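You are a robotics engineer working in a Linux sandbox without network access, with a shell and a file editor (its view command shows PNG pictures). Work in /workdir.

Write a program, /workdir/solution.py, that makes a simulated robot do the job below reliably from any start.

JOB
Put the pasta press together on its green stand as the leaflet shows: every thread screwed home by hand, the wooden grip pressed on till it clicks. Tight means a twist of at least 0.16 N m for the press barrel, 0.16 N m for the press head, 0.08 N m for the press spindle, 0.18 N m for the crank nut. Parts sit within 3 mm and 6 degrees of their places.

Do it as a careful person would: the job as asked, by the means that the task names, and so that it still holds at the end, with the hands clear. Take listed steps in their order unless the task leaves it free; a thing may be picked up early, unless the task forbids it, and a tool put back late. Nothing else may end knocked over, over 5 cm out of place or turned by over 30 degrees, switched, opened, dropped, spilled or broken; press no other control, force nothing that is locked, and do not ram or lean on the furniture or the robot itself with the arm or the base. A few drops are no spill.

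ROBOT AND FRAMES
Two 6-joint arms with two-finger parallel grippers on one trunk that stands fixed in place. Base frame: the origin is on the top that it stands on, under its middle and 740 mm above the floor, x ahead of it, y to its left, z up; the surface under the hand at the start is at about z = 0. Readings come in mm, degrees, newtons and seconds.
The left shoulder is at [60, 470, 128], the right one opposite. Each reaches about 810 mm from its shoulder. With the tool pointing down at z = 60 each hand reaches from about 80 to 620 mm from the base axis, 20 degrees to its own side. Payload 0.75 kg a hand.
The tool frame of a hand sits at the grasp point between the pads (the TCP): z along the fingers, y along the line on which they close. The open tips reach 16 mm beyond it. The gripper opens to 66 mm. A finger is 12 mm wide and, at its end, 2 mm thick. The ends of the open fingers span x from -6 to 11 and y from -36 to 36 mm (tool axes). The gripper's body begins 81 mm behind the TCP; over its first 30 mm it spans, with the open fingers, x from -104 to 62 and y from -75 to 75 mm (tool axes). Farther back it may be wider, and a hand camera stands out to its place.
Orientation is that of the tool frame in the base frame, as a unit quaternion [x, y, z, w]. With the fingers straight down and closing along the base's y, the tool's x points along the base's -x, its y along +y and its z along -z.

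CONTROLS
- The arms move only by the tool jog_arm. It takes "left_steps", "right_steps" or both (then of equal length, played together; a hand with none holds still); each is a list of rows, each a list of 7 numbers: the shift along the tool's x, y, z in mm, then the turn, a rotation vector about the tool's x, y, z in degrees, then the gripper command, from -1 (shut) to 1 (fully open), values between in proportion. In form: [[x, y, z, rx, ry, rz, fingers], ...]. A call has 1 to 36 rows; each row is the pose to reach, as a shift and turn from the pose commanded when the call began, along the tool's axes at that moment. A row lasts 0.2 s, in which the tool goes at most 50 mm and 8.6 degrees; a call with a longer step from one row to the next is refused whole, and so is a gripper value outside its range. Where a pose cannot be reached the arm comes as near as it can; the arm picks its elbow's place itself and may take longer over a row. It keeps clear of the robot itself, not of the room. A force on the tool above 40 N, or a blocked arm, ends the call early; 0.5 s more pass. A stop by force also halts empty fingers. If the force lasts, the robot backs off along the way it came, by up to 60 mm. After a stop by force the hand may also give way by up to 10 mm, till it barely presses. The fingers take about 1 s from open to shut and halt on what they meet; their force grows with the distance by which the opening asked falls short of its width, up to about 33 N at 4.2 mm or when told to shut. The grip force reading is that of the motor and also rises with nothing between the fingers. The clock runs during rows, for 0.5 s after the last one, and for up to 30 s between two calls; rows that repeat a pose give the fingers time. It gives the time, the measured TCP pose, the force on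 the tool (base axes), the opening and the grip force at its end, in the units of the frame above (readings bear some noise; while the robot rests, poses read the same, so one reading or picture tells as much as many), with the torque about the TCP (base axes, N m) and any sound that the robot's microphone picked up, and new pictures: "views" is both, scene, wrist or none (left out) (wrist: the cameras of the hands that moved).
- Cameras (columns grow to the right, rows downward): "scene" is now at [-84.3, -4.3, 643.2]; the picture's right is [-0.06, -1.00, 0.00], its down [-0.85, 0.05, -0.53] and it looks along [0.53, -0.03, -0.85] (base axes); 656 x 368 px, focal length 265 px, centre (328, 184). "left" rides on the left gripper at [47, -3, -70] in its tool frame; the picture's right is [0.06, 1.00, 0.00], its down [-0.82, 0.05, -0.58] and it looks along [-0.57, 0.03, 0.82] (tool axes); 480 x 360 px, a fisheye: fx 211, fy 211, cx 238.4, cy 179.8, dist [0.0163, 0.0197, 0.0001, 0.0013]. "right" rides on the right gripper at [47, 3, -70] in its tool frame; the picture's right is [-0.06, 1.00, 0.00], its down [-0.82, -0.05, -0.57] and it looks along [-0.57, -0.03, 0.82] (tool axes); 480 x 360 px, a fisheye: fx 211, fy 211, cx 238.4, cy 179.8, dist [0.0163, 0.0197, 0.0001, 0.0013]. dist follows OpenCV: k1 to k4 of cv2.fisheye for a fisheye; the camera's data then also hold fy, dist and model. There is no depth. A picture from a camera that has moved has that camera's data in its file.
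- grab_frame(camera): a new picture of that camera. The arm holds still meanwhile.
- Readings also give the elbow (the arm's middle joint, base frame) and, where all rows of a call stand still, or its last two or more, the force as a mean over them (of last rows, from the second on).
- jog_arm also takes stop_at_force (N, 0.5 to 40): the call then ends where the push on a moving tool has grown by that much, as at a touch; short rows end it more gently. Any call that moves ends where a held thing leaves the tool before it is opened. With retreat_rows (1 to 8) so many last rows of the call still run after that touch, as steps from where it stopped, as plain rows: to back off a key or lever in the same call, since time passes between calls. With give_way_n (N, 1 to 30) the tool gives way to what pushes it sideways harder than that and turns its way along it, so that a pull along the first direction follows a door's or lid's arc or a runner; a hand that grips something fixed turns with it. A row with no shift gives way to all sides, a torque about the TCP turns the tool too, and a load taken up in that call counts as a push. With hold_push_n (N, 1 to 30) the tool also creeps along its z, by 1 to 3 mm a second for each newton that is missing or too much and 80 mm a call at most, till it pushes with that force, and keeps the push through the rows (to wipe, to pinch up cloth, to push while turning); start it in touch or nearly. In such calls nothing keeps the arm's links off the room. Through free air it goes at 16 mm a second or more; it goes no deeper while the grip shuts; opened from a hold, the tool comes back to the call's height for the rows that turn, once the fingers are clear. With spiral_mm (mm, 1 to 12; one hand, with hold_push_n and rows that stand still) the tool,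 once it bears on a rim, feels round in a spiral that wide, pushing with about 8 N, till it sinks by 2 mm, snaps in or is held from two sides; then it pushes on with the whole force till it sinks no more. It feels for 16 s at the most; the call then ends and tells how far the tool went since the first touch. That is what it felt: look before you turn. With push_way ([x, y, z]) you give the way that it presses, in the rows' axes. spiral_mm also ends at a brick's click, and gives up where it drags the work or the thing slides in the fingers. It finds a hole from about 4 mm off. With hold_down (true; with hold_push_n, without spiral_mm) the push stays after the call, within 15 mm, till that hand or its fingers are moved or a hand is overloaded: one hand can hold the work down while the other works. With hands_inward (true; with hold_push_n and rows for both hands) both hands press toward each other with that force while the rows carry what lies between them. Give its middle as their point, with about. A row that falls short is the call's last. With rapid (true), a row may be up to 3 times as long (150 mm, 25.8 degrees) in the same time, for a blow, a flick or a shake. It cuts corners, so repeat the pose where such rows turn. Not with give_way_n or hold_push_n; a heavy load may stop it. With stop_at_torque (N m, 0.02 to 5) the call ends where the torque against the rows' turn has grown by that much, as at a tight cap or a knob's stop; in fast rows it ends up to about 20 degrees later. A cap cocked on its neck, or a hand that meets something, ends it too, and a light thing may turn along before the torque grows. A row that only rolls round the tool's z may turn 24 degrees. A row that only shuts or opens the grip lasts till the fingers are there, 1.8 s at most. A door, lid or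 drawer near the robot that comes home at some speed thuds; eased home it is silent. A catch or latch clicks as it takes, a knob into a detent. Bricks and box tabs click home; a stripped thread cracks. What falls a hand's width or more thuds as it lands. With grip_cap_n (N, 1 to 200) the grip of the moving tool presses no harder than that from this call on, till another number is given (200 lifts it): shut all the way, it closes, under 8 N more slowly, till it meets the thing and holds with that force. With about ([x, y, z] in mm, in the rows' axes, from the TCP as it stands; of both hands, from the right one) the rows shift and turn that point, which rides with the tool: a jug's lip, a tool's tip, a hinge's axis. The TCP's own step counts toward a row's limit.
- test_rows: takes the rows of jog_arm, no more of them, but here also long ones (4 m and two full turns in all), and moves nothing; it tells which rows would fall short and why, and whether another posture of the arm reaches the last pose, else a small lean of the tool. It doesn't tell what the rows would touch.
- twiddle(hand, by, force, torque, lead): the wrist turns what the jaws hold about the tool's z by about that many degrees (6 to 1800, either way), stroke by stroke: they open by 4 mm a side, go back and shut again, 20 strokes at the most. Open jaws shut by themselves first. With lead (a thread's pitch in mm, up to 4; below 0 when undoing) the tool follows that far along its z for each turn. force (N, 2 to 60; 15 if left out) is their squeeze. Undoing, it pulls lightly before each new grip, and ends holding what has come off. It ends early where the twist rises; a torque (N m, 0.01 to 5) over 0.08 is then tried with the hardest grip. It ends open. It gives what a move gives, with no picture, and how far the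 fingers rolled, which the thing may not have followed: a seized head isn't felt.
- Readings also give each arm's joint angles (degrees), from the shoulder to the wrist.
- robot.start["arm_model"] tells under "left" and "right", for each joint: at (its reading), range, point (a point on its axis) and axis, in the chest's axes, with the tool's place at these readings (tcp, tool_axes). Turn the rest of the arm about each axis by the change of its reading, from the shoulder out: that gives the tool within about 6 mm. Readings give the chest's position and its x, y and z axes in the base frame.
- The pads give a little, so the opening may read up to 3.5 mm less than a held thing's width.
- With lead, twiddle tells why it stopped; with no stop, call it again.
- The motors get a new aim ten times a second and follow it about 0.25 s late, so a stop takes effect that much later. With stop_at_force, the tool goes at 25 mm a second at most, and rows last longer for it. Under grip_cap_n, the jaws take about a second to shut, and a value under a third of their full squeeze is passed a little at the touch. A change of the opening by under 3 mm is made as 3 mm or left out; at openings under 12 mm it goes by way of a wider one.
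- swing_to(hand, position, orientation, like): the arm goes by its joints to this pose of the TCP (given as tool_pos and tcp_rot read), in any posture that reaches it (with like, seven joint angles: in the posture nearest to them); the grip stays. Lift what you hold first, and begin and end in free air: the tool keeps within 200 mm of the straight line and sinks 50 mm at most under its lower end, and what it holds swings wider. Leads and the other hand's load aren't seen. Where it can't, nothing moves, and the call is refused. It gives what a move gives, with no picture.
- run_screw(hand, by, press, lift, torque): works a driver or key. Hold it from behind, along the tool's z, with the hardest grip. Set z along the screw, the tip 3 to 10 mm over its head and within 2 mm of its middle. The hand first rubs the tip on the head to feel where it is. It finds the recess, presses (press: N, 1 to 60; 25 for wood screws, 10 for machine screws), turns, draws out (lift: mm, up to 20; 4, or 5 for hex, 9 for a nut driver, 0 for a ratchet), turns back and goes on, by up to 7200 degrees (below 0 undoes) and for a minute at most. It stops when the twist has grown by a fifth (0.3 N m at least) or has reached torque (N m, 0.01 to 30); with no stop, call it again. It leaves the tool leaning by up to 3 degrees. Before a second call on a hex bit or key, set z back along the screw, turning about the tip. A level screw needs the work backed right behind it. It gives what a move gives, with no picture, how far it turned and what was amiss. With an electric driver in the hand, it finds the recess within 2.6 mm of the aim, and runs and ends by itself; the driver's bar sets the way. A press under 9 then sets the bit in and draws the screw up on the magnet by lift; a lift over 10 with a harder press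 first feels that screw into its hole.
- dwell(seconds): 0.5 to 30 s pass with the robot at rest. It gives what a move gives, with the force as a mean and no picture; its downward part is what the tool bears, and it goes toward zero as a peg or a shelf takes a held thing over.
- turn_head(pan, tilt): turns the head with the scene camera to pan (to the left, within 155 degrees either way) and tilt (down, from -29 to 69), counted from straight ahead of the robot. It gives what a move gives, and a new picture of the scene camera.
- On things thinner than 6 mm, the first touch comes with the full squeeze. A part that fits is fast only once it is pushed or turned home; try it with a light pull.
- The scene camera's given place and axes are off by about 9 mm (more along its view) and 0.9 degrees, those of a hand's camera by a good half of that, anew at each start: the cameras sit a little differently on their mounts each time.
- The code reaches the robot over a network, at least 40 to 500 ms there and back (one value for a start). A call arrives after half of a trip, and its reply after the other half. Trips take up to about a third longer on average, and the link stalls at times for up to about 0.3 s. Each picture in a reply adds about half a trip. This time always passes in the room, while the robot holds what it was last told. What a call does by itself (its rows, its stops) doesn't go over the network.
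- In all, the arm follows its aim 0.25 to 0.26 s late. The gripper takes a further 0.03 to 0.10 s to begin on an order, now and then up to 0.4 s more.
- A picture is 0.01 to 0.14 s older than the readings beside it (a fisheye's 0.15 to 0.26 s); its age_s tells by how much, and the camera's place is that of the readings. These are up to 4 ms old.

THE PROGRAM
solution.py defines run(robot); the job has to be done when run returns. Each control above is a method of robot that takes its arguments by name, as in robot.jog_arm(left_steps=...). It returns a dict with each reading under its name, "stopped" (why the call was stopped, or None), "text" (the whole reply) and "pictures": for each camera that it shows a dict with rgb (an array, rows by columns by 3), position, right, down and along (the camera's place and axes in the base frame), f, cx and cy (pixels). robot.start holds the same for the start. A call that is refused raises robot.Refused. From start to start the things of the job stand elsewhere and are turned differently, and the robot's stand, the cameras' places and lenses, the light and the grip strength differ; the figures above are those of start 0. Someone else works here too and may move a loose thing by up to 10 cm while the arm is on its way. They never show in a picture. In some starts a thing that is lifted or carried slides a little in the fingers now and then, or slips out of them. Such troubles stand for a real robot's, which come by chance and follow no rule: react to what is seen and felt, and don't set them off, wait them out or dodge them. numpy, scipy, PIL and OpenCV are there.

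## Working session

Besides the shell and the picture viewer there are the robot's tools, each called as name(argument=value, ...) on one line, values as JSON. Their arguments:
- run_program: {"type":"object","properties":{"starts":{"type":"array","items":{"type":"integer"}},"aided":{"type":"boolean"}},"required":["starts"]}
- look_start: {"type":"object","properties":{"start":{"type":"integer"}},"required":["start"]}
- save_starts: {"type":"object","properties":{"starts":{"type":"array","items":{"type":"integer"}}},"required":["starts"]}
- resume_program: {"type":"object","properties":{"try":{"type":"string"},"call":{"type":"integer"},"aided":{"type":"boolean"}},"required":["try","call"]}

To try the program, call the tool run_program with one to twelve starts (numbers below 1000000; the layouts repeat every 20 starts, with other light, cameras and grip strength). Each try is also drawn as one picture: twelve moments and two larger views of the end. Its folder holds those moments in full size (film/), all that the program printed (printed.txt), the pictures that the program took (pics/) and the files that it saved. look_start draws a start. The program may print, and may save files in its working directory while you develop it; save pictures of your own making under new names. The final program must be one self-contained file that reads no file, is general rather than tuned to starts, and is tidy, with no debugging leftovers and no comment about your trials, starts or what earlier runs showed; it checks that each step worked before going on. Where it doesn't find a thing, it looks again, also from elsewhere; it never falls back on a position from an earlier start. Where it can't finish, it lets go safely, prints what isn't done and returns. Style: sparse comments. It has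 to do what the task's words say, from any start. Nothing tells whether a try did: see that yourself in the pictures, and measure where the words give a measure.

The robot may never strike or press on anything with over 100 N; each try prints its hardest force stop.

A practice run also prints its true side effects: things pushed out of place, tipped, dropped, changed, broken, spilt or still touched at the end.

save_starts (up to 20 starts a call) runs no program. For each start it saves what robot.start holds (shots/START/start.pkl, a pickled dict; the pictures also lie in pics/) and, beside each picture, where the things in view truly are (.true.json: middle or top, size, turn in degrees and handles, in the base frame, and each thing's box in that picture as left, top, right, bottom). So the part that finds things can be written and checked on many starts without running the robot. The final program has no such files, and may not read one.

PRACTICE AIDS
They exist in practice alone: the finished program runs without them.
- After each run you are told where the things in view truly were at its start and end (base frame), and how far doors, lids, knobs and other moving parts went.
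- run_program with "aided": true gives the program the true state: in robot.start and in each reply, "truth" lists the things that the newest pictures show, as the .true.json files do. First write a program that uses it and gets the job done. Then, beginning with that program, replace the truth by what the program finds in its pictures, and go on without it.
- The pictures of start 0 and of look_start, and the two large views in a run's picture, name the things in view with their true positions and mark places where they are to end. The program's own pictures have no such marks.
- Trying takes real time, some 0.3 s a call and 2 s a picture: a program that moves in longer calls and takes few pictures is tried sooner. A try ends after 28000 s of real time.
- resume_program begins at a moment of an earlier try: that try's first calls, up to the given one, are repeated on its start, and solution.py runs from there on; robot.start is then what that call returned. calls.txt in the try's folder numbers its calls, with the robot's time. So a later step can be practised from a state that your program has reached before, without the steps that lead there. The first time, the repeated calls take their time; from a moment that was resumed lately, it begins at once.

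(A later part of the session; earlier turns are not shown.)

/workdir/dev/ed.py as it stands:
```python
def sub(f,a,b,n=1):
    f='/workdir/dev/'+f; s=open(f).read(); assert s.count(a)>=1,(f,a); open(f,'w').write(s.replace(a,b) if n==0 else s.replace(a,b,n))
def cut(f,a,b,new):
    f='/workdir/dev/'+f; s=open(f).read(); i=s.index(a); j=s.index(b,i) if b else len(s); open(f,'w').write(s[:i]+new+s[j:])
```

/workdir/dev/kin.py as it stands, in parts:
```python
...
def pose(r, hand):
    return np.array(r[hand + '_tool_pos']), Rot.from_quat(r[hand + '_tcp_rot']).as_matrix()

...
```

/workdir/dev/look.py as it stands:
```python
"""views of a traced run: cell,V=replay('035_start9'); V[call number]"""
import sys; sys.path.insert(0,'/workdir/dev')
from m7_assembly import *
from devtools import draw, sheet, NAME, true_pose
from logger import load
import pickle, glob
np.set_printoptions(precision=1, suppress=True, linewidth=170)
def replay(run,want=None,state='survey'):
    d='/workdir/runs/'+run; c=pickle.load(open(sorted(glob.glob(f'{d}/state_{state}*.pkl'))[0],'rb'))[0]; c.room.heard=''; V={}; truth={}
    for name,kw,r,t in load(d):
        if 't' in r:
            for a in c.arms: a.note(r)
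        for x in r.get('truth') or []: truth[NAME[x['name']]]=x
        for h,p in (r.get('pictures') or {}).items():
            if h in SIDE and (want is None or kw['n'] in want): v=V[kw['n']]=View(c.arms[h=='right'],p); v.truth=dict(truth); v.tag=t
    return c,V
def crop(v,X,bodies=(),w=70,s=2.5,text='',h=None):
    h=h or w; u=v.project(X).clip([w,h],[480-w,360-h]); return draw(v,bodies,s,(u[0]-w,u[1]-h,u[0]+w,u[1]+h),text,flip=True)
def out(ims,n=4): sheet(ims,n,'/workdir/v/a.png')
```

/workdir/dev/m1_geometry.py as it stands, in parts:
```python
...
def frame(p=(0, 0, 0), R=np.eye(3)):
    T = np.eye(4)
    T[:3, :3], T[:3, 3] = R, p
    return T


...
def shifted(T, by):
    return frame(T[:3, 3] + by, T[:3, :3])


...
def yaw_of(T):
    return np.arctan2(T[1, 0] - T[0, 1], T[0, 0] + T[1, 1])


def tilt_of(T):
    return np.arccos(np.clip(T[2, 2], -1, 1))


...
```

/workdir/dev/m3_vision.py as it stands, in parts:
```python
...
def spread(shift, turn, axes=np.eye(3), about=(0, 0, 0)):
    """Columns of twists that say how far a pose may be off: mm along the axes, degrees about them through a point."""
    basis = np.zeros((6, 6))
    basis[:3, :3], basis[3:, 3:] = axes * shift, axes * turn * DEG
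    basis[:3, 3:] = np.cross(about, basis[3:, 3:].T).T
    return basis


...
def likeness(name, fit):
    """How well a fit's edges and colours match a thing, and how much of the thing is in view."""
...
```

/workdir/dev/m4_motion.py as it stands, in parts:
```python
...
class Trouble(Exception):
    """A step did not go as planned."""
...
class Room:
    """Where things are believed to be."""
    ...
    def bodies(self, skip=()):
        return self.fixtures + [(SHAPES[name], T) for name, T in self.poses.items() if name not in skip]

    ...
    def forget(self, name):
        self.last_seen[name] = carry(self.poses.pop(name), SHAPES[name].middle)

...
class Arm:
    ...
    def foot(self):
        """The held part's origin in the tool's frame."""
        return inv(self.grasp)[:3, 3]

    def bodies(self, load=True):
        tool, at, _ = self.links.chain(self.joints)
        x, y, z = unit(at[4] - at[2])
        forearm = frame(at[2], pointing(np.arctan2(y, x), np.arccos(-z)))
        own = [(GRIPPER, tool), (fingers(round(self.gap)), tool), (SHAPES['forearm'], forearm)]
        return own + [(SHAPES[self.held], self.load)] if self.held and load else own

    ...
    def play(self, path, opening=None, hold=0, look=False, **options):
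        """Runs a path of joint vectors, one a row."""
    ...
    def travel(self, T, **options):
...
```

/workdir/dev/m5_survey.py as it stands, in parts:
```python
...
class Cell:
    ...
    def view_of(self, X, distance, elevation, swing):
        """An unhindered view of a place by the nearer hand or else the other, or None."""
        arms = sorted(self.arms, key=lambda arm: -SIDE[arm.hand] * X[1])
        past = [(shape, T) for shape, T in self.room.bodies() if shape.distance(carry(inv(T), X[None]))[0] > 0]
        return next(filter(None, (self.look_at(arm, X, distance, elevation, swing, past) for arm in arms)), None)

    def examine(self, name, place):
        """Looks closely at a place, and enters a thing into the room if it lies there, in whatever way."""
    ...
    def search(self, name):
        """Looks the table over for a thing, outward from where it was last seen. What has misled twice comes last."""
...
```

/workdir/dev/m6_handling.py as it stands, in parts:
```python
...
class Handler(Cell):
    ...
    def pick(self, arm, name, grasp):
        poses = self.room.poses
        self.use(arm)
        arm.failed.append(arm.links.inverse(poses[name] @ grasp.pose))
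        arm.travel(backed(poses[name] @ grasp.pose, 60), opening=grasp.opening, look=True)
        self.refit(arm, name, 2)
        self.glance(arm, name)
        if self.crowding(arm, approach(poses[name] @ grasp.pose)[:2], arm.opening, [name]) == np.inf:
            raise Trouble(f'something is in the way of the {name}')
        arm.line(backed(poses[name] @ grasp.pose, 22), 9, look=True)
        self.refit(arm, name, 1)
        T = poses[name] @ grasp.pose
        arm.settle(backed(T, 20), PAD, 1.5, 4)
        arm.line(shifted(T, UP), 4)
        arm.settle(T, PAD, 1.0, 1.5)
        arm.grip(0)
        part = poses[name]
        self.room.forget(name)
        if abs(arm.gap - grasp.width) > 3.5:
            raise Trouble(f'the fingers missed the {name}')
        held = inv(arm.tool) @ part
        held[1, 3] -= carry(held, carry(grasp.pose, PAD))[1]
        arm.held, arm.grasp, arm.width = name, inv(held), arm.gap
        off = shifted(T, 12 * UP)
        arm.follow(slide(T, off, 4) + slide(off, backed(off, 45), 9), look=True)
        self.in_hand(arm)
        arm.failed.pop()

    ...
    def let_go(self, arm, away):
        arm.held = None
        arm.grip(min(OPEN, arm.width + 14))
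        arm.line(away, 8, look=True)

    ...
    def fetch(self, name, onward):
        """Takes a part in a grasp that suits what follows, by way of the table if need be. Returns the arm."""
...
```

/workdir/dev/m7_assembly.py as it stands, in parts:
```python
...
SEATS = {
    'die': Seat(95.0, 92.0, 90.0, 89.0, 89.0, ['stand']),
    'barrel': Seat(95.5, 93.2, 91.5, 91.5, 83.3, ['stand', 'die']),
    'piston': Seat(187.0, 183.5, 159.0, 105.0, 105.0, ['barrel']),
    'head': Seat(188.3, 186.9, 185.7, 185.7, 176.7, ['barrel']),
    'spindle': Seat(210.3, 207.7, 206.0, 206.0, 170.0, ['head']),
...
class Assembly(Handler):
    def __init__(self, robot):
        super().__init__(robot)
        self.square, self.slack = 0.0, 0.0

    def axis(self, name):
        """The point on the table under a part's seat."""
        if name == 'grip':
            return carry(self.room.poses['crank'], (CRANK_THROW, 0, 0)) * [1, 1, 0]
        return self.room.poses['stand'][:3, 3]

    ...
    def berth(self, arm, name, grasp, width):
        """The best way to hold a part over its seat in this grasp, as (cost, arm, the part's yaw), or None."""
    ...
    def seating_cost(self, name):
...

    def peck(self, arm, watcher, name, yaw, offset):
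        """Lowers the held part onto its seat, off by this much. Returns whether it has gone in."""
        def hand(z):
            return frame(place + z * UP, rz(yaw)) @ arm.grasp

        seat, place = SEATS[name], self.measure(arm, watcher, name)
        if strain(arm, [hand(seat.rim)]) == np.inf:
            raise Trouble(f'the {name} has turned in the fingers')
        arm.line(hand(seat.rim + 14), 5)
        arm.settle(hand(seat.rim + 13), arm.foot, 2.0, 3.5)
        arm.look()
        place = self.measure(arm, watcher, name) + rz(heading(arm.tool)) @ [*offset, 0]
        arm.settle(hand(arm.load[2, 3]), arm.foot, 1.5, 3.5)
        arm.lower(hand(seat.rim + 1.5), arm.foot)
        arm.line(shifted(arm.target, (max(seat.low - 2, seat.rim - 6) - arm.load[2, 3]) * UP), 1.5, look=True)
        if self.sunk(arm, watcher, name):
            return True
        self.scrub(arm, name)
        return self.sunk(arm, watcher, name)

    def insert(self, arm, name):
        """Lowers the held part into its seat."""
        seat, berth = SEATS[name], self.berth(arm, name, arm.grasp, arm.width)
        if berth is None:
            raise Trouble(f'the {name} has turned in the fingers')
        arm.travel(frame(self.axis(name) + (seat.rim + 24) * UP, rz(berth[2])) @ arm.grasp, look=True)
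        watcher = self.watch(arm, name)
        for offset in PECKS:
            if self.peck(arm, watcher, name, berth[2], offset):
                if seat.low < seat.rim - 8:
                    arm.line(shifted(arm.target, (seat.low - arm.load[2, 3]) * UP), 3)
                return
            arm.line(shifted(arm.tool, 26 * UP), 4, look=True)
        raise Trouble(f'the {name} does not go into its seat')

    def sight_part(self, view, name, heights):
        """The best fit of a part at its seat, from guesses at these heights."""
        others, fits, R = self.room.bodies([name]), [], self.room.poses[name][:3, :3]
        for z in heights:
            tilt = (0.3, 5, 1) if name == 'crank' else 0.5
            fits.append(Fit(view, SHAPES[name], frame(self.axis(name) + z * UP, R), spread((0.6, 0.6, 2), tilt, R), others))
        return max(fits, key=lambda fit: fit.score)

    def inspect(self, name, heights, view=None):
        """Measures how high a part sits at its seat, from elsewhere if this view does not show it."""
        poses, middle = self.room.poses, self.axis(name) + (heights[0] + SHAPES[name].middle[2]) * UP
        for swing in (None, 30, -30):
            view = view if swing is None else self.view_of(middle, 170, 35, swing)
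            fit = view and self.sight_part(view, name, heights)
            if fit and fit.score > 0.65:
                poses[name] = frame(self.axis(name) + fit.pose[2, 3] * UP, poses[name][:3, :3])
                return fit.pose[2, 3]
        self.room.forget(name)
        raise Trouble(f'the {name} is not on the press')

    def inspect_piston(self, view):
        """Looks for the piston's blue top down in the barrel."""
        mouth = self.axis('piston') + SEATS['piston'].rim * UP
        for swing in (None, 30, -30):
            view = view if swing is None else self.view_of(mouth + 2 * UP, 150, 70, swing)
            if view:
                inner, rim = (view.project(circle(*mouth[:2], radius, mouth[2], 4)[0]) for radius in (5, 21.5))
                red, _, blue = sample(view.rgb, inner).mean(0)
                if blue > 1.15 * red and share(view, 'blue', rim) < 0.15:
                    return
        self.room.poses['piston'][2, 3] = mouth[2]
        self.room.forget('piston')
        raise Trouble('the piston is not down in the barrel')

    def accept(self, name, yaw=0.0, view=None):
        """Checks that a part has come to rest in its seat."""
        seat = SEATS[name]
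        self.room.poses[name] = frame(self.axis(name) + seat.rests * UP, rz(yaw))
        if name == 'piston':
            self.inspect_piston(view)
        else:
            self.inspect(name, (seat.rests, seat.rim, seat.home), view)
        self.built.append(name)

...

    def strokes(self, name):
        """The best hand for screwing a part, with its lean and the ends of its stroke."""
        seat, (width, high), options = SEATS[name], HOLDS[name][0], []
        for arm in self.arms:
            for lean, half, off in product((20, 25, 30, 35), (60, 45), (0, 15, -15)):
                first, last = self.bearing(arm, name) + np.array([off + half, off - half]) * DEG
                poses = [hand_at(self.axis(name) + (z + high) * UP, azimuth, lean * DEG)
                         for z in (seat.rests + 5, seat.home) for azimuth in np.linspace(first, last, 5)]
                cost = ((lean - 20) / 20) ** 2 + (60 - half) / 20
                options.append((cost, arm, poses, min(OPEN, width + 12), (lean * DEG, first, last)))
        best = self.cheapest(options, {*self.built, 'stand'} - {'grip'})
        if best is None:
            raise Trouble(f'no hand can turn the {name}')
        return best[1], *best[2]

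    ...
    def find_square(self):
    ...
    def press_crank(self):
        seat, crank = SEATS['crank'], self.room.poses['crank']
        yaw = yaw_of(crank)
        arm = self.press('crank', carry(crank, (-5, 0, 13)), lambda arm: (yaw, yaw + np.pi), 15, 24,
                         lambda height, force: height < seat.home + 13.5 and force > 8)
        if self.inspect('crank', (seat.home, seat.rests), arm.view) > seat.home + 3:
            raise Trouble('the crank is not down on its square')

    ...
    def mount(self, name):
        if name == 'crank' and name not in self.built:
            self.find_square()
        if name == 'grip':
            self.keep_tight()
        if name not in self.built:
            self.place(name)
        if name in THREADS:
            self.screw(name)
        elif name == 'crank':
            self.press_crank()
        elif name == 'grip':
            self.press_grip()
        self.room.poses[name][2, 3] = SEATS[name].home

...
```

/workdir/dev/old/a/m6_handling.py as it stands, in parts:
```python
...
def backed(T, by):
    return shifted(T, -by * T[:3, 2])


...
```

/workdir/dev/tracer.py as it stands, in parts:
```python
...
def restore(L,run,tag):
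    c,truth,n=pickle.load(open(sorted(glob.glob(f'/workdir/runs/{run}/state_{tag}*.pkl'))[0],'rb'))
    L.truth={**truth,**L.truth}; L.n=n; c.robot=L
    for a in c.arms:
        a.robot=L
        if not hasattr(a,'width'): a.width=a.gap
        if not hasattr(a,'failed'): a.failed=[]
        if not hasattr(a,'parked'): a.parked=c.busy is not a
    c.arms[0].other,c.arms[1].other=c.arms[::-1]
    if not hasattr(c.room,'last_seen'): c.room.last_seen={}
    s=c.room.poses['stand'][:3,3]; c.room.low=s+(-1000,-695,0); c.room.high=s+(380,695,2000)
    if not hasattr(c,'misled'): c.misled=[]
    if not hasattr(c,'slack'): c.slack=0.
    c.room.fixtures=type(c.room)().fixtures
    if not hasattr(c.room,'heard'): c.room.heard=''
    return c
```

View /workdir/v/a.png

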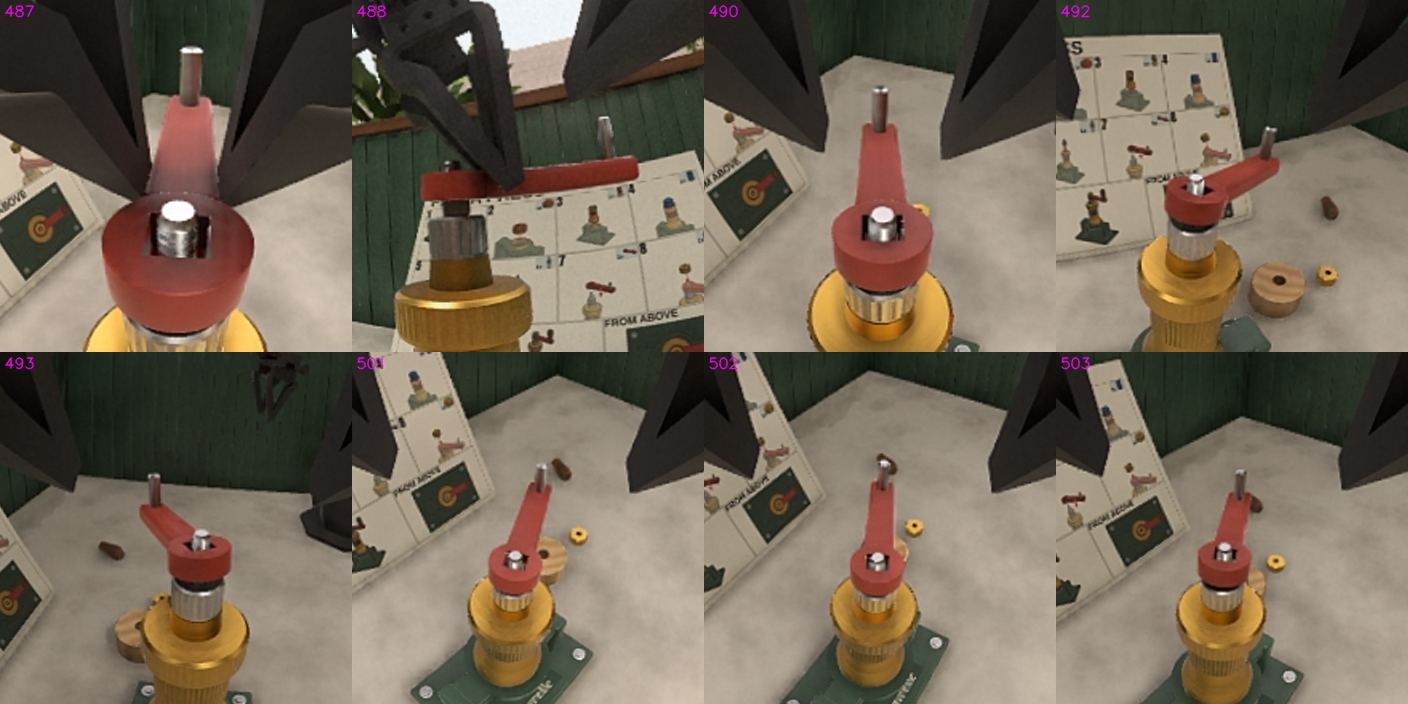

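```bash
cd /workdir/dev; python3 - <<'EOF'
from ed import *
cut('m7_assembly.py','    def sight_part(','    def inspect_piston(','''    def sight_part(self, view, name, heights):
        """The best fit of a part at its seat, from guesses at these heights. The crank droops and has some play."""
        others, fits = self.room.bodies([name]), []
        plays, loose = (list(product((0, 6, 12), (0, 5, -5))), (0.3, 3, 2)) if name == 'crank' else ([(0, 0)], 0.5)
        for z, (droop, turn) in product(heights, plays):
            guess = frame(self.axis(name) + z * UP, self.room.poses[name][:3, :3] @ rz(turn * DEG) @ ry(droop * DEG))
            fits.append(Fit(view, SHAPES[name], guess, spread((0.6, 0.6, 2), loose, guess[:3, :3]), others))
        return max(fits, key=lambda fit: fit.score)

    def inspect(self, name, heights, view=None):
        """Measures how high a part sits at its seat, from elsewhere if this view does not show it."""
        middle = self.axis(name) + (heights[0] + SHAPES[name].middle[2]) * UP
        for swing in (None, 30, -30):
            view = view if swing is None else self.view_of(middle, 170, 35, swing)
            fit = view and self.sight_part(view, name, heights)
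            if fit and fit.score > 0.65 and likeness(name, fit)[0] > (0.33 if name == 'spindle' else 0.52):
                self.room.poses[name] = frame(self.axis(name) + fit.pose[2, 3] * UP, rz(yaw_of(fit.pose)))
                return fit.pose[2, 3]
        self.room.forget(name)
        raise Trouble(f'the {name} is not on the press')

''')
cut('m7_assembly.py','    def accept(','    def strokes(','''    def accept(self, name, view=None):
        """Checks that a part has come to rest in its seat."""
        seat = SEATS[name]
        self.room.poses[name] = frame(self.axis(name) + seat.rests * UP, rz(self.yaw))
        if name == 'piston':
            self.inspect_piston(view)
        else:
            self.inspect(name, (seat.rests, seat.rim, seat.home), view)
        self.built.append(name)

    def place(self, name):
        """Fetches a part and leaves it in its seat. One that was lost over its seat is looked for there first."""
        room, mouth = self.room, self.axis(name) + (SEATS[name].rim - 3) * UP
        seen = room.last_seen.get(name, np.zeros(3))
        if name not in room.poses and np.linalg.norm((seen - mouth - 35 * UP) / [60, 60, 75]) < 1:
            with suppress(Trouble):
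                return self.accept(name)
            self.examine(name, mouth)
        if name == 'crank' and not (name in room.poses and room.poses[name][2, 3] > SEATS['head'].home):
            self.find_square()
        arm = self.fetch(name, self.seating_cost(name))
        room.heard = ''
        self.insert(arm, name)
        room.poses[name] = arm.load
        self.let_go(arm, backed(arm.tool, 32))
        self.accept(name, arm.view)

''')
sub('m7_assembly.py','''        arm.travel(frame(self.axis(name) + (seat.rim + 24) * UP, rz(berth[2])) @ arm.grasp, look=True)
''','''        self.yaw = berth[2]
        arm.travel(frame(self.axis(name) + (seat.rim + 24) * UP, rz(self.yaw)) @ arm.grasp, look=True)
''')
sub('m7_assembly.py',"self.peck(arm, watcher, name, berth[2], offset)","self.peck(arm, watcher, name, offset)")
sub('m7_assembly.py',"def peck(self, arm, watcher, name, yaw, offset):","def peck(self, arm, watcher, name, offset):")
sub('m7_assembly.py',"return frame(place + z * UP, rz(yaw)) @ arm.grasp","return frame(place + z * UP, rz(self.yaw)) @ arm.grasp")
sub('m7_assembly.py',"self.square, self.slack = 0.0, 0.0","self.yaw, self.square, self.slack = 0.0, 0.0, 0.0")
sub('m7_assembly.py','''        if name == 'crank' and name not in self.built:
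            self.find_square()
''','')
sub('m7_assembly.py','''        if self.inspect('crank', (seat.home, seat.rests), arm.view) > seat.home + 3:
''','''        height = self.inspect('crank', (seat.home, seat.rests, seat.rim), arm.view)
        if height > seat.taken:
            self.built.remove('crank')
        if height > seat.home + 3:
''')
sub('m6_handling.py',"off = shifted(T, 12 * UP)","off = shifted(T, (12 if part[2, 3] < 80 else 28) * UP)")
sub('tracer.py',"    if not hasattr(c,'slack')","    if not hasattr(c,'yaw'): c.yaw=0.\n    if not hasattr(c,'slack')")
EOF
cat > t41.py <<'EOF'
from look import *
ns=(490,492,493,501,502,503)
c,V=replay('054_start146',ns,'crank_496')
c.room.fixtures=Room().fixtures
s=SEATS['crank']; import time
for n in ns:
    for yaw in (-66,-70,-57):
        c.room.poses['crank']=frame(c.axis('crank')+234*UP,rz(yaw*DEG)); t=time.time()
        f=c.sight_part(V[n],'crank',(s.rests,s.rim,s.home)); print(n,yaw,round(f.score,2),np.round(likeness('crank',f),2),f.pose[:3,3]-c.axis('crank'),round(tilt_of(f.pose)/DEG,1),round(yaw_of(f.pose)/DEG,1),round(time.time()-t,2))
EOF
python3 t41.py; python3 t40.py | grep crank; grep -h "sight crank" ../runs/049*/trace.txt | head -8 | cut -c1-150
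```

```text
490 -66 0.96 [1. 1.] [ -1.2  -0.2 233.9] 11.6 -62.9 0.44
490 -70 0.96 [1. 1.] [ -1.2  -0.2 233.9] 11.6 -62.8 0.46
490 -57 0.95 [0.9 1. ] [ -1.3  -0.2 233.9] 11.6 -62.8 0.45
492 -66 0.94 [0.9 0.9] [  0.6  -0.6 234.2] 9.2 -62.5 0.31
492 -70 0.93 [0.9 0.9] [  0.8  -0.6 234.1] 9.1 -62.7 0.43
492 -57 0.94 [0.9 0.9] [  0.7  -0.6 234.2] 9.2 -62.5 0.3
493 -66 0.95 [0.9 0.9] [ -1.3  -0.6 234.7] 10.2 -63.2 0.28
493 -70 0.94 [0.9 0.9] [ -1.2  -0.6 234.7] 10.2 -63.3 0.28
493 -57 0.95 [0.9 0.9] [ -1.3  -0.6 234.8] 10.2 -63.3 0.29
501 -66 0.95 [0.9 0.9] [ -0.5  -0.5 233.5] 10.4 -62.7 0.41
501 -70 0.95 [0.9 0.9] [ -0.5  -0.6 233.5] 10.4 -62.7 0.41
501 -57 0.95 [0.9 0.9] [ -0.6  -0.6 233.5] 10.4 -62.6 0.4
502 -66 0.97 [1.  0.9] [ -0.8  -0.6 234.1] 10.7 -63.2 0.4
502 -70 0.97 [1.  0.9] [ -0.8  -0.6 234. ] 10.3 -63.2 0.4
502 -57 0.97 [1.  0.9] [ -0.9  -0.6 233.9] 10.2 -63.1 0.4
503 -66 0.95 [0.9 0.9] [ -0.7  -0.7 234.1] 10.3 -63.1 0.42
503 -70 0.95 [0.9 0.9] [ -0.7  -0.7 234.1] 10.2 -63.1 0.41
503 -57 0.94 [0.9 0.9] [ -0.8  -0.8 233.9] 9.6 -63.1 0.41
crank True 49 score [0.87 0.92 0.96 0.98 0.99] in [0.65 0.7  0.78 0.83 0.98] out [0.   0.   0.16]
402 918s   sight crank 0.95 n146 [  0.4   0.3 230.2] tilt 4.5 true [372.0, 10.0, 245.0] y53 t5
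413 940s   sight crank 0.93 n104 [  0.3   0.2 228.6] tilt 3.3 true [372.0, 10.0, 244.0] y53 t4
391 995s   sight crank 0.92 n149 [ -0.1   0.6 228.2] tilt 3.2 true [382.0, 49.0, 244.0] y31 t4
404 1022s   sight crank 0.93 n127 [  0.1   0.5 228.4] tilt 3.4 true [382.0, 49.0, 244.0] y31 t4
395 1092s   sight crank 0.93 n160 [ -0.2   0.4 229. ] tilt 3.6 true [315.0, 96.0, 245.0] y-67 t5
403 1116s   sight crank 0.99 n97 [ -0.2   0.3 228.2] tilt 3.9 true [315.0, 96.0, 244.0] y-66 t4
387 1014s   sight crank 0.97 n153 [  0.6  -0.4 230.8] tilt 5.1 true [331.0, 2.0, 245.0] y35 t6
395 1034s   sight crank 0.96 n101 [  0.4  -0.4 228.2] tilt 3.5 true [331.0, 1.0, 244.0] y35 t4
```

```bash
cd /workdir; echo 147; awk '$1>=221 && $1<=350' runs/054_start147/trace.txt | grep -v "  seat" | cut -c1-190 | head -90
```

```text
147
221 624s   confirm head 0.08 [0. 0. 0.]
221 624s TROUBLE in refit : the head is not where it was
224 632s MOUNT head
228 648s   examine head [236.3 237.4   0. ] (array([236.7, 236.7,  15.3]), np.float64(0.1)) true [233.0, 238.0, 17.0] y-108 t0
228 648s found head [236.7 236.7  -1.6] true [233.0, 238.0, 17.0] y-108 t0
228 648s pick head left [236.7 236.7  -1.6] tilt 0.0 q [ 40.7  -1.1 138.8  30.5  37.3 -88. ]
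229 652s   confirm head 0.92 [0.  0.9 0.9]
230 655s   confirm head 0.87 [0.1 0.5 0.6]
234 663s   in hand head 0.78 n304 s1.5 pad [-0.3  0.9 10.8] lean 21 foot [-112.7  277.2   49.9] tilt 1.4 F [ 0.6 -0.5 -6.1] true [235.0, 254.0, 67.0] y-108 t1
234 663s picked head left lean 20 steep 20 open 66.0 gap 57.7 force 29.8 pad [-0.3  0.9 10.8] lean now 21
236 674s   in hand head 0.74 n301 s3.9 pad [-0.4  0.7 10.6] lean 21 foot [ -1.6   1.1 205.4] tilt 0.6 F [-4.4  7.9 -6.7] true [349.0, -21.0, 223.0] y-62 t0
237 674s   side 0.85 n113 s1.3 foot [  0.1  -1.2 205.3] tilt 0.5 pad [ 0.1  2.5 10.6] lean 20
240 678s   in hand head 0.74 n301 s3.6 pad [-0.4  0.9 10.7] lean 20 foot [ -0.9   3.3 201.2] tilt 0.4 F [ 4.4 -7.5 -1.9] true [350.0, -18.0, 218.0] y-62 t1
241 678s   side 0.90 n114 s0.8 foot [  0.3   1.9 201. ] tilt 0.6 pad [-0.2  1.7 11. ] lean 20
249 688s   lowered 7 [-1.1 -0.6 -0.8]
250 690s   in hand head 0.76 n304 s0.9 pad [-0.4  0.8 10.7] lean 21 foot [ -0.9   3.4 187.4] tilt 0.4 F [ 5.3 -9.2  1.7] true [350.0, -18.0, 204.0] y-62 t1
251 690s   side 0.65 n116 s0.9 foot [  0.5   2.2 186.7] tilt 2.2 pad [-0.3  1.7 11.4] lean 19
251 690s  sunk True head -59 aim z 181.1
251 690s inserted head [ -0.    2.3 186.7] q [59.1 28.9 54.7  0.6 75.5 -0.2]
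252 692s   text heard: thud
253 694s   sight head 0.30 n237 [  0.4  -0.3 185.5] tilt 0.1 true [368.0, -324.0, 21.0] y78 t135
255 703s   sight head 0.17 n174 [  0.4   0.5 191. ] tilt 0.2 true [368.0, -324.0, 21.0] y78 t135
256 707s   sight head 0.32 n179 [  0.5  -0.9 193.5] tilt 0.2 true [368.0, -324.0, 21.0] y78 t135
256 707s TROUBLE in inspect : the head is not on the press
259 714s MOUNT head
260 718s   sight head 0.21 n170 [  0.2   0.8 189.7] tilt 0.5 true [368.0, -324.0, 21.0] y78 t135
261 722s   sight head 0.32 n180 [  1.   -0.9 193. ] tilt 0.1 true [368.0, -324.0, 21.0] y78 t135
261 722s TROUBLE in inspect : the head is not on the press
264 734s   examine head [352.1 -21.6 185.3] False true [368.0, -324.0, 21.0] y78 t135
270 763s   examine head [ 368.4 -347.7    0. ] (array([ 370.5, -325.8,   20.1]), np.float64(132.1)) true [368.0, -324.0, 21.0] y78 t135
270 763s found head [ 372.8 -338.2   31.4] true [368.0, -324.0, 21.0] y78 t135
270 763s pick head right [ 372.8 -338.2   31.4] tilt 132.1 q [ 31.5  12.  116.4 -13.5  56.7 -61. ]
271 771s   confirm head 0.91 [-1.7 -0.3  0.5]
272 774s   confirm head 0.83 [-0.5 -0.1 -0.3]
279 782s   settle 6 [-0.8 -0.5  1.1] 1.0 1.5
281 787s   in hand head 0.91 n272 s1.7 pad [ 5.3  0.3 16.3] lean 123 foot [  14.1 -307.8   84. ] tilt 135.3 F [ 0.5  0.1 -6.1] true [364.0, -315.0, 73.0] y78 t135
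281 787s picked head right lean 120 steep 12 open 66.0 gap 55.9 force 29.9 pad [ 5.3  0.3 16.3] lean now 123
282 790s DROP head [ 303.1 -169.8   68.1]
283 792s TROUBLE in play : the head slipped out of the fingers
286 801s MOUNT head
290 816s   examine head [ 323.  -201.4    0. ] (array([ 321.4, -200.7,   16.5]), np.float64(178.9)) true [320.0, -199.0, 17.0] y93 t180
290 816s found head [ 321.4 -200.3   33.4] true [320.0, -199.0, 17.0] y93 t180
290 816s pick head right [ 321.4 -200.3   33.4] tilt 180.0 q [30.9 32.2 92.  27.6 86.6 36.5]
291 824s   confirm head 0.77 [ 0.3 -0.5 -1.6]
292 826s   confirm head 0.92 [-0.1 -0.2 -0. ]
296 834s   in hand head 0.99 n204 s1.4 pad [ 0.4  0.5 11. ] lean 143 foot [  -1.5 -190.    73.5] tilt 176.8 F [-4.1 -2.  -3.5] true [348.0, -209.0, 59.0] y93 t180
296 834s picked head right lean 140 steep 40 open 66.0 gap 56.3 force 29.5 pad [ 0.4  0.5 11. ] lean now 143
297 842s   in hand head 0.84 n204 s0.6 pad [ 0.4  0.3 11.2] lean 142 foot [-137.9  -76.2   80.1] tilt 89.1 F [-2.6 -3.1 -1.8] true [205.0, -80.0, 80.0] y-150 t87
302 851s put down [ 233.  -123.3   63.7]
302 851s pick head right [219.2 -94.1  28.7] tilt 90.0 q [ 79.3  38.3  78.4 -22.   91.1 -35.6]
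303 859s   confirm head 0.06 [0. 0. 0.]
303 859s TROUBLE in refit : the head is not where it was
306 866s MOUNT head
310 880s   examine head [214.9 -45.    0. ] (array([209.6, -47.3,  21.3]), np.float64(131.5)) true [209.0, -46.0, 21.0] y-76 t135
310 880s found head [222.3 -47.1  32.5] true [209.0, -46.0, 21.0] y-76 t135
310 880s pick head left [222.3 -47.1  32.5] tilt 131.5 q [ 78.1  41.5  65.7 -12.   70.9 -97.7]
312 895s   confirm head 0.9 [1.1 1.7 0.8]
313 898s   confirm head 0.93 [0.2 0.1 0.2]
317 905s TROUBLE in play : the head has slid far in the fingers
318 908s TROUBLE in play : the head slipped out of the fingers
321 915s MOUNT head
326 936s   examine head [216.4 -41.8   0. ] (array([210.6, -43.1,  21.2]), np.float64(131.8)) true [210.0, -42.0, 21.0] y-77 t134
326 936s found head [223.2 -42.8  32.4] true [210.0, -42.0, 21.0] y-77 t134
326 936s pick head right [223.2 -42.8  32.4] tilt 131.8 q [ 75.4  25.1  95.  -13.4  57.3 -99.2]
327 946s   confirm head 0.91 [-0.5 -1.8 -0.9]
328 948s   confirm head 0.91 [ 0.3 -0.3  0.8]
333 957s   in hand head 0.91 n276 s1.5 pad [ 3.8  0.3 16.2] lean 122 foot [-139.7  -27.    84.5] tilt 133.9 F [ 0.1  0.4 -5.9] true [199.0, -46.0, 72.0] y-78 t134
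333 957s picked head right lean 120 steep 12 open 66.0 gap 55.9 force 30.2 pad [ 3.8  0.3 16.2] lean now 122
334 962s   in hand head 0.86 n277 s0.6 pad [ 4.   0.3 16.3] lean 122 foot [-133.7  -33.    75. ] tilt 90.6 F [ 3.   4.4 -4.2] true [209.0, -37.0, 74.0] y-151 t91
339 972s put down [222.2 -67.2  73.4]
339 972s pick head right [218.  -54.1  28.7] tilt 90.0 q [ 79.1  42.8  67.9 -19.1  92.7 -37.8]
340 978s   confirm head 0.25 [0. 0. 0.]
340 978s TROUBLE in refit : the head is not where it was
343 986s MOUNT head
347 999s   examine head [221.9 -32.3   0. ] (array([218.9, -32.1,  28.8]), np.float64(90.0)) true [218.0, -31.0, 29.0] y-151 t90
347 999s found head [227.  -46.9  28.8] true [218.0, -31.0, 29.0] y-151 t90
347 999s pick head right [227.  -46.9  28.8] tilt 90.0 q [ 75.7  38.7  72.3 -13.6  84.1 -39.8]
348 1006s   confirm head 0.74 [ 0.1 -1.  -1.4]
349 1008s   confirm head 0.77 [-0.6 -0.4 -0.1]
```

```bash
cd /workdir; echo 150; awk '$1>=585 && $1<=640' runs/054_start150/trace.txt | grep -v "  seat" | cut -c1-170 | head -40; echo 148; awk '$1>=178 && $1<=192' runs/054_start148/trace.txt | cut -c1-190; cat dev/t24.py
```

```text
150
588 1565s   stroke -114 pad [353.7  76.  253.4] Tz 0.07 F [-6.1  4.4  0.5] gap 24.2 
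592 1578s   stroke -114 pad [353.9  76.3 254. ] Tz 0.07 F [-6.5  5.7  0.9] gap 25.0 
596 1590s   stroke -114 pad [353.7  75.9 252.7] Tz 0.04 F [-4.4  1.2  0.3] gap 23.2 
601 1604s   stroke -114 pad [352.9  74.8 253.6] Tz 0.1 F [-4.9  4.4 -0.5] gap 23.2 
606 1618s   stroke -114 pad [353.8  76.9 251.1] Tz 0.08 F [-5.9  6.1  0.2] gap 24.5 
612 1633s   stroke -97 pad [354.   76.8 252.6] Tz -0.17 F [0.4 0.3 2.7] gap 23.2 stopped in row 16 (left hand): the torque grew by the amount
617 1642s TROUBLE in screw : the fingers missed the nut
619 1646s MOUNT nut
619 1646s strokes nut left [  20.     6.6 -113.4]
626 1660s   stroke -8 pad [352.6  77.7 258.6] Tz -0.17 F [-0.3  2.3 -5.8] gap 23.0 stopped in row 3 (left hand): the torque grew by the amount 
632 1668s   stroke -9 pad [356.9  77.2 258.3] Tz -0.14 F [-1.4  2.7 -4. ] gap 23.0 stopped in row 4 (left hand): the torque grew by the amount 
637 1676s   stroke -16 pad [354.2  77.5 258. ] Tz -0.02 F [-1.   2.1 -0.3] gap 23.5 stopped in row 6 (left hand): the torque grew by the amount 
639 1680s   sight nut 0.96 n55 [  0.1   0.1 239.9] tilt 0.0 true [350.0, 80.0, 248.0] y-171 t0
639 1680s DONE nut true [350.0, 80.0, 248.0] y-171 t0
639 1680s MOUNT grip
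640 1683s crank slack 0.0 -26.5 true [383.0, 64.0, 246.0] y-26 t0
640 1683s pick grip right [ 382.9 -165.2    8.3] tilt 83.6 q [ 24.9  26.2 100.3  33.9  59.1  69.4]
148
179 438s   in hand head 0.69 n370 s1.2 pad [0.5 1.1 8.9] lean 20 foot [-166.5  -21.7   46.6] tilt 0.9 F [ 1.2 -6.5 -4.7] true [133.0, -44.0, 64.0] y-3 t1
179 438s picked head left lean 20 steep 20 open 66.0 gap 57.8 force 26.9 pad [0.5 1.1 8.9] lean now 20
181 449s   in hand head 0.70 n374 s0.5 pad [0.4 0.9 8.5] lean 20 foot [ -0.2   0.9 208.5] tilt 0.6 F [-3.5  6.5 -5.6] true [301.0, -20.0, 226.0] y53 t0
181 449s   seat [-0.6  0.1  0.7]
182 449s   seat [-0.3  0.3  0.3]
182 449s   side 0.83 n130 s0.7 foot [  0.7   0.6 208.7] tilt 1.9 pad [0.5 1.4 8.3] lean 21
186 452s TROUBLE in in_hand : the head cannot be made out in the fingers
191 466s   text heard: thud
191 466s DROP head [234.5 -12.8 226.3]
192 468s TROUBLE in play : the head slipped out of the fingers
import sys; sys.path.insert(0,'/workdir/dev')
from logger import load
from devtools import NAME
run,part,a,b=sys.argv[1],sys.argv[2],int(sys.argv[3]),int(sys.argv[4]); last=None
for name,kw,r,t in load('/workdir/runs/'+run):
    if a<=kw['n']<=b:
        T={NAME[x['name']]:x for x in r.get('truth') or []}
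        h=[k for k in kw if k.endswith('_steps')]; h=h[0][:-6] if h else 'left'
        s=(T[part]['centre'],T[part]['yaw'],T[part]['tilt'],T.get('spindle',{}).get('yaw')) if part in T else None
        if s!=last or 'stop_at_torque' in kw: print(kw['n'],h,s,kw.get('stop_at_torque',''),r.get(h+'_wrist_torque'),r.get(h+'_finger_gap'),r.get(h+'_grip_force'),(r.get('stopped') or '')[:18])
        last=s
```

```bash
cd /workdir/dev; cat > t42.py <<'EOF'
import glob,re,numpy as np,sys
from collections import defaultdict
np.set_printoptions(precision=2,suppress=True,linewidth=200)
S=defaultdict(list); H=defaultdict(list)
num=lambda s:[float(x) for x in re.findall(r'-?\d+\.?\d*',s)]
for run in sorted(sum((glob.glob(f'/workdir/runs/{p}*') for p in sys.argv[1:]),[])):
    try: L=open(run+'/trace.txt').readlines()
    except: continue
    for i,l in enumerate(L):
        if '  in hand' in l:
            w=l.split(); H[w[4]].append(float(w[5])); name=w[4]; own=l; side=None
        if '  side' in l: side=l
        if ' sunk ' in l:
            src=side or own; foot=num(re.search(r'foot \[(.*?)\]',src).group(1)); tr=re.search(r'true \[(.*?)\]',own)
            nxt=next((m for m in L[i:] if '  sight '+name in m),'') if 'True' in l else ''
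            S[name].append(('True' in l,run[-3:],l.split()[0],np.hypot(*foot[:2]),foot[2],num(tr.group(1))[2] if tr else 0,float(side.split()[3]) if side else 0,re.search(r'true \[(.*?)\]',nxt).group(1).split()[-1] if 'true' in nxt else ''))
for k,v in H.items(): print(k,len(v),np.percentile(v,[0,2,10,50,100]))
for k in ('die','barrel','head','spindle','nut'):
    print(k)
    for ok in (True,False):
        print('  ',ok,' '.join(f'{s[1]}:{s[3]:.1f}/{s[4]:.1f}/{s[5]:.0f}' +(f'>{s[7][:-2]}' if ok else '') for s in sorted(S[k],key=lambda s:-s[4] if ok else s[4]) if s[0]==ok)[:700])
EOF
python3 t42.py 043 045 049 050 054; python3 t34.py 2>/dev/null | head -3; cat t34.py
```

```text
die 157 [0.81 0.84 0.88 0.94 1.  ]
barrel 212 [0.69 0.77 0.8  0.85 0.93]
piston 190 [0.8  0.83 0.87 0.93 0.99]
head 193 [0.68 0.69 0.73 0.79 0.99]
spindle 190 [0.67 0.73 0.78 0.86 0.96]
crank 235 [0.8  0.85 0.9  0.93 0.99]
nut 178 [0.87 0.9  0.92 0.97 1.  ]
grip 181 [0.69 0.76 0.82 0.88 0.98]
die
   True 117:0.6/91.5/101>97 140:0.9/91.3/101>97 148:0.4/91.3/100>97 131:1.7/91.2/102>97 142:1.4/91.2/101>97 116:1.7/91.1/100>97 127:0.9/91.1/100>97 122:2.1/91.0/100>97 109:1.1/90.5/100>97 151:0.7/90.1/99>97 110:0.8/90.0/99>97 132:0.4/90.0/98>97 143:1.1/90.0/99>97 108:1.8/89.7/101>97 141:0.6/89.6/98>97 114:0.9/89.5/98>97 118:1.4/89.4/100>97 130:0.2/89.3/98>97 112:0.4/89.2/98>97 145:0.4/89.1/98>97 147:0.4/89.1/98>97 115:0.5/89.0/98>97 150:0.9/88.9/98>97 129:1.4/88.6/99>97 119:0.7/88.5/97>97 111:0.5/88.3/97>97 123:0.7/88.3/99>97 128:2.1/88.3/97>97 125:0.2/87.8/98>97 113:0.9/87.7/99>97 144:0.7/87.7/98>97 126:2.0/87.0/98>97 146:1.2/86.1/97>97 133:0.4/85.7/97>97 107:2.0/85.5/99>97 124:0.9/85.5/98>97 106:0
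   False 119:0.8/92.3/101 133:0.5/92.3/101 110:2.0/92.6/102 122:2.1/92.6/102 114:1.3/92.7/101 145:3.2/93.8/103
barrel
   True 149:0.6/92.3/145>144 110:0.3/92.1/144>144 146:0.4/91.9/144>144 115:0.5/91.4/144>144 118:0.2/91.3/144>144 122:0.3/91.3/144>144 123:0.3/91.3/144>144 130:0.5/91.3/144>144 145:1.1/91.3/144>144 148:0.8/91.3/144>144 108:0.5/91.2/144>144 116:0.2/91.2/144>144 117:0.2/91.2/144>144 125:0.4/91.2/144>144 129:0.5/91.2/144>144 141:0.7/91.2/144>144 142:0.2/91.2/144>144 143:0.0/91.2/144>144 106:0.2/91.1/144>144 107:0.4/91.1/144>144 109:0.5/91.1/144>144 119:0.5/91.1/144>144 124:0.4/91.1/144>144 128:0.4/91.1/144>144 131:0.2/91.1/144>144 132:0.1/91.1/144>144 140:0.2/91.1/144>144 144:0.2/91.1/144>144 147:0.4/91.1/144>144 112:0.2/91.0/144>144 126:0.1/91.0/144>144 127:0.1/91.0/144>144 150:0.1/90.9/144>144 151:0.4
   False 113:1.3/93.4/146 149:3.2/95.1/148 126:3.6/95.3/148 129:2.7/95.5/148
head
   True 147:2.3/186.7/204>21 147:0.4/186.5/204>203 140:0.4/186.3/203>203 116:1.8/185.8/205>203 130:0.2/185.6/203>203 143:0.3/185.6/203>203 150:0.4/185.6/203>203 119:2.3/185.3/204>203 126:0.1/185.3/203>203 144:0.5/185.3/203>203 151:1.7/185.3/203>203 112:0.4/185.2/203>203 148:2.3/185.1/203>203 125:0.1/185.0/203>203 145:0.9/185.0/203>203 123:0.4/184.9/203>203 111:1.8/184.8/203>203 127:1.7/184.8/203>203 108:1.9/184.7/203>203 110:0.4/184.7/203>203 146:1.4/184.7/202>203 118:0.2/184.6/203>203 132:0.2/184.6/203>203 141:0.8/184.6/203>203 128:1.3/184.4/203>203 131:0.4/184.4/203>203 122:1.0/184.3/203>203 124:0.5/184.3/203>203 106:1.9/184.2/203>203 113:2.3/184.0/203>203 117:1.7/184.0/203>203 133:1.9/184.0/203>2
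   False 129:3.7/185.2/204 148:3.9/186.8/205 125:0.8/187.2/205 145:2.6/187.4/205 114:0.4/187.6/203 114:0.2/188.6/203 114:0.4/189.7/203 114:0.3/189.9/203 114:0.4/190.2/203 114:0.4/190.3/203 114:0.5/190.5/202 114:0.5/190.5/202
spindle
   True 109:0.2/207.3/248>248 110:0.7/206.9/250>248 131:0.3/206.7/248>248 117:0.4/206.6/248>249 127:0.2/206.5/248>248 149:0.1/206.5/248>248 123:0.1/206.4/248>248 141:0.3/206.4/248>248 148:0.2/206.4/248>248 150:0.1/206.4/248>248 113:0.1/206.3/248>248 126:0.1/206.3/248>248 128:0.3/206.3/248>248 129:0.3/206.3/248>248 145:0.3/206.3/248>248 112:0.3/206.2/248>248 115:0.1/206.2/248>248 142:0.1/206.2/248>248 147:0.2/206.2/248>248 125:0.2/206.1/248>248 132:0.4/206.1/248>248 146:0.1/206.1/248>248 108:0.1/206.0/248>248 143:0.0/206.0/248>248 111:0.6/205.9/248>248 130:0.4/205.9/248>248 107:0.4/205.8/248>248 124:0.4/205.8/248>248 140:0.2/205.8/248>248 106:0.1/205.7/248>248 116:0.1/205.7/248>248 118:0.2/205.6/248>
   False 
nut
   True 118:0.8/251.0/259>255 126:0.4/250.6/257>255 149:0.5/250.0/257>255 151:0.9/249.9/258>255 106:0.7/249.8/257>255 119:0.3/249.7/257>255 145:0.4/249.7/256>255 111:0.6/249.5/258>255 131:0.2/249.4/256>255 142:0.5/249.4/256>255 110:0.4/249.2/256>255 112:0.2/249.2/257>255 150:0.3/249.2/256>255 116:0.7/249.0/257>255 128:0.4/248.7/256>255 129:0.6/248.6/255>255 141:0.1/248.5/255>255 122:0.4/248.4/255>255 109:1.0/248.2/255>255 130:0.3/248.0/255>255 147:0.6/248.0/255>255 117:0.2/247.9/255>255 132:0.1/247.9/255>255 143:0.3/247.9/255>255 123:0.8/247.8/255>255 124:0.1/247.8/255>255 125:0.5/247.8/255>255 127:0.9/247.6/255>255 140:0.8/247.6/255>255 115:0.3/247.5/255>255 148:0.5/247.5/255>255 114:0.4/247.4/255>
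   False 147:0.3/251.0/258 132:0.8/251.4/259 117:0.7/251.5/260 117:0.9/251.7/260 118:0.4/251.8/260 116:0.9/252.0/260 118:0.8/252.0/260 148:1.1/252.0/260 124:0.6/252.2/260 123:0.9/252.4/260 140:0.3/252.4/260 117:1.3/252.6/261 127:0.6/252.7/260 147:0.7/252.8/260 117:1.7/252.9/261 129:0.7/253.1/260 131:0.9/253.2/260 118:3.1/253.5/261 118:2.7/253.6/262 122:0.9/253.6/260 128:2.1/253.7/261 147:2.0/253.7/261 145:2.0/253.9/261 149:2.5/253.9/261 141:3.5/254.3/261 126:1.5/254.7/261
import sys; sys.path.insert(0,'/workdir/dev')
from logger import load
from devtools import NAME
import numpy as np
run=sys.argv[1]; ns=[int(a) for a in sys.argv[2:]]; prev={}
for name,kw,r,t in load('/workdir/runs/'+run):
    T={NAME[x['name']]:x['centre'] for x in r.get('truth') or []}
    if kw['n'] in ns:
        h=[k for k in kw if k.endswith('_steps')]; h=h[0][:-6] if h else 'left'
        print(kw['n'],h,len(kw.get(h+'_steps',[])),'from',last.get(h+'_tool_pos'),'to',r.get(h+'_tool_pos'),'F',r.get(h+'_contact_force'),'gap',last.get(h+'_finger_gap'),r.get(h+'_finger_gap'),(r.get('stopped') or '')[:110],{k:(prev[k],v) for k,v in T.items() if k in prev and np.abs(np.subtract(v,prev[k])).max()>2})
    prev.update(T)
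    if 't' in r: last=r
```

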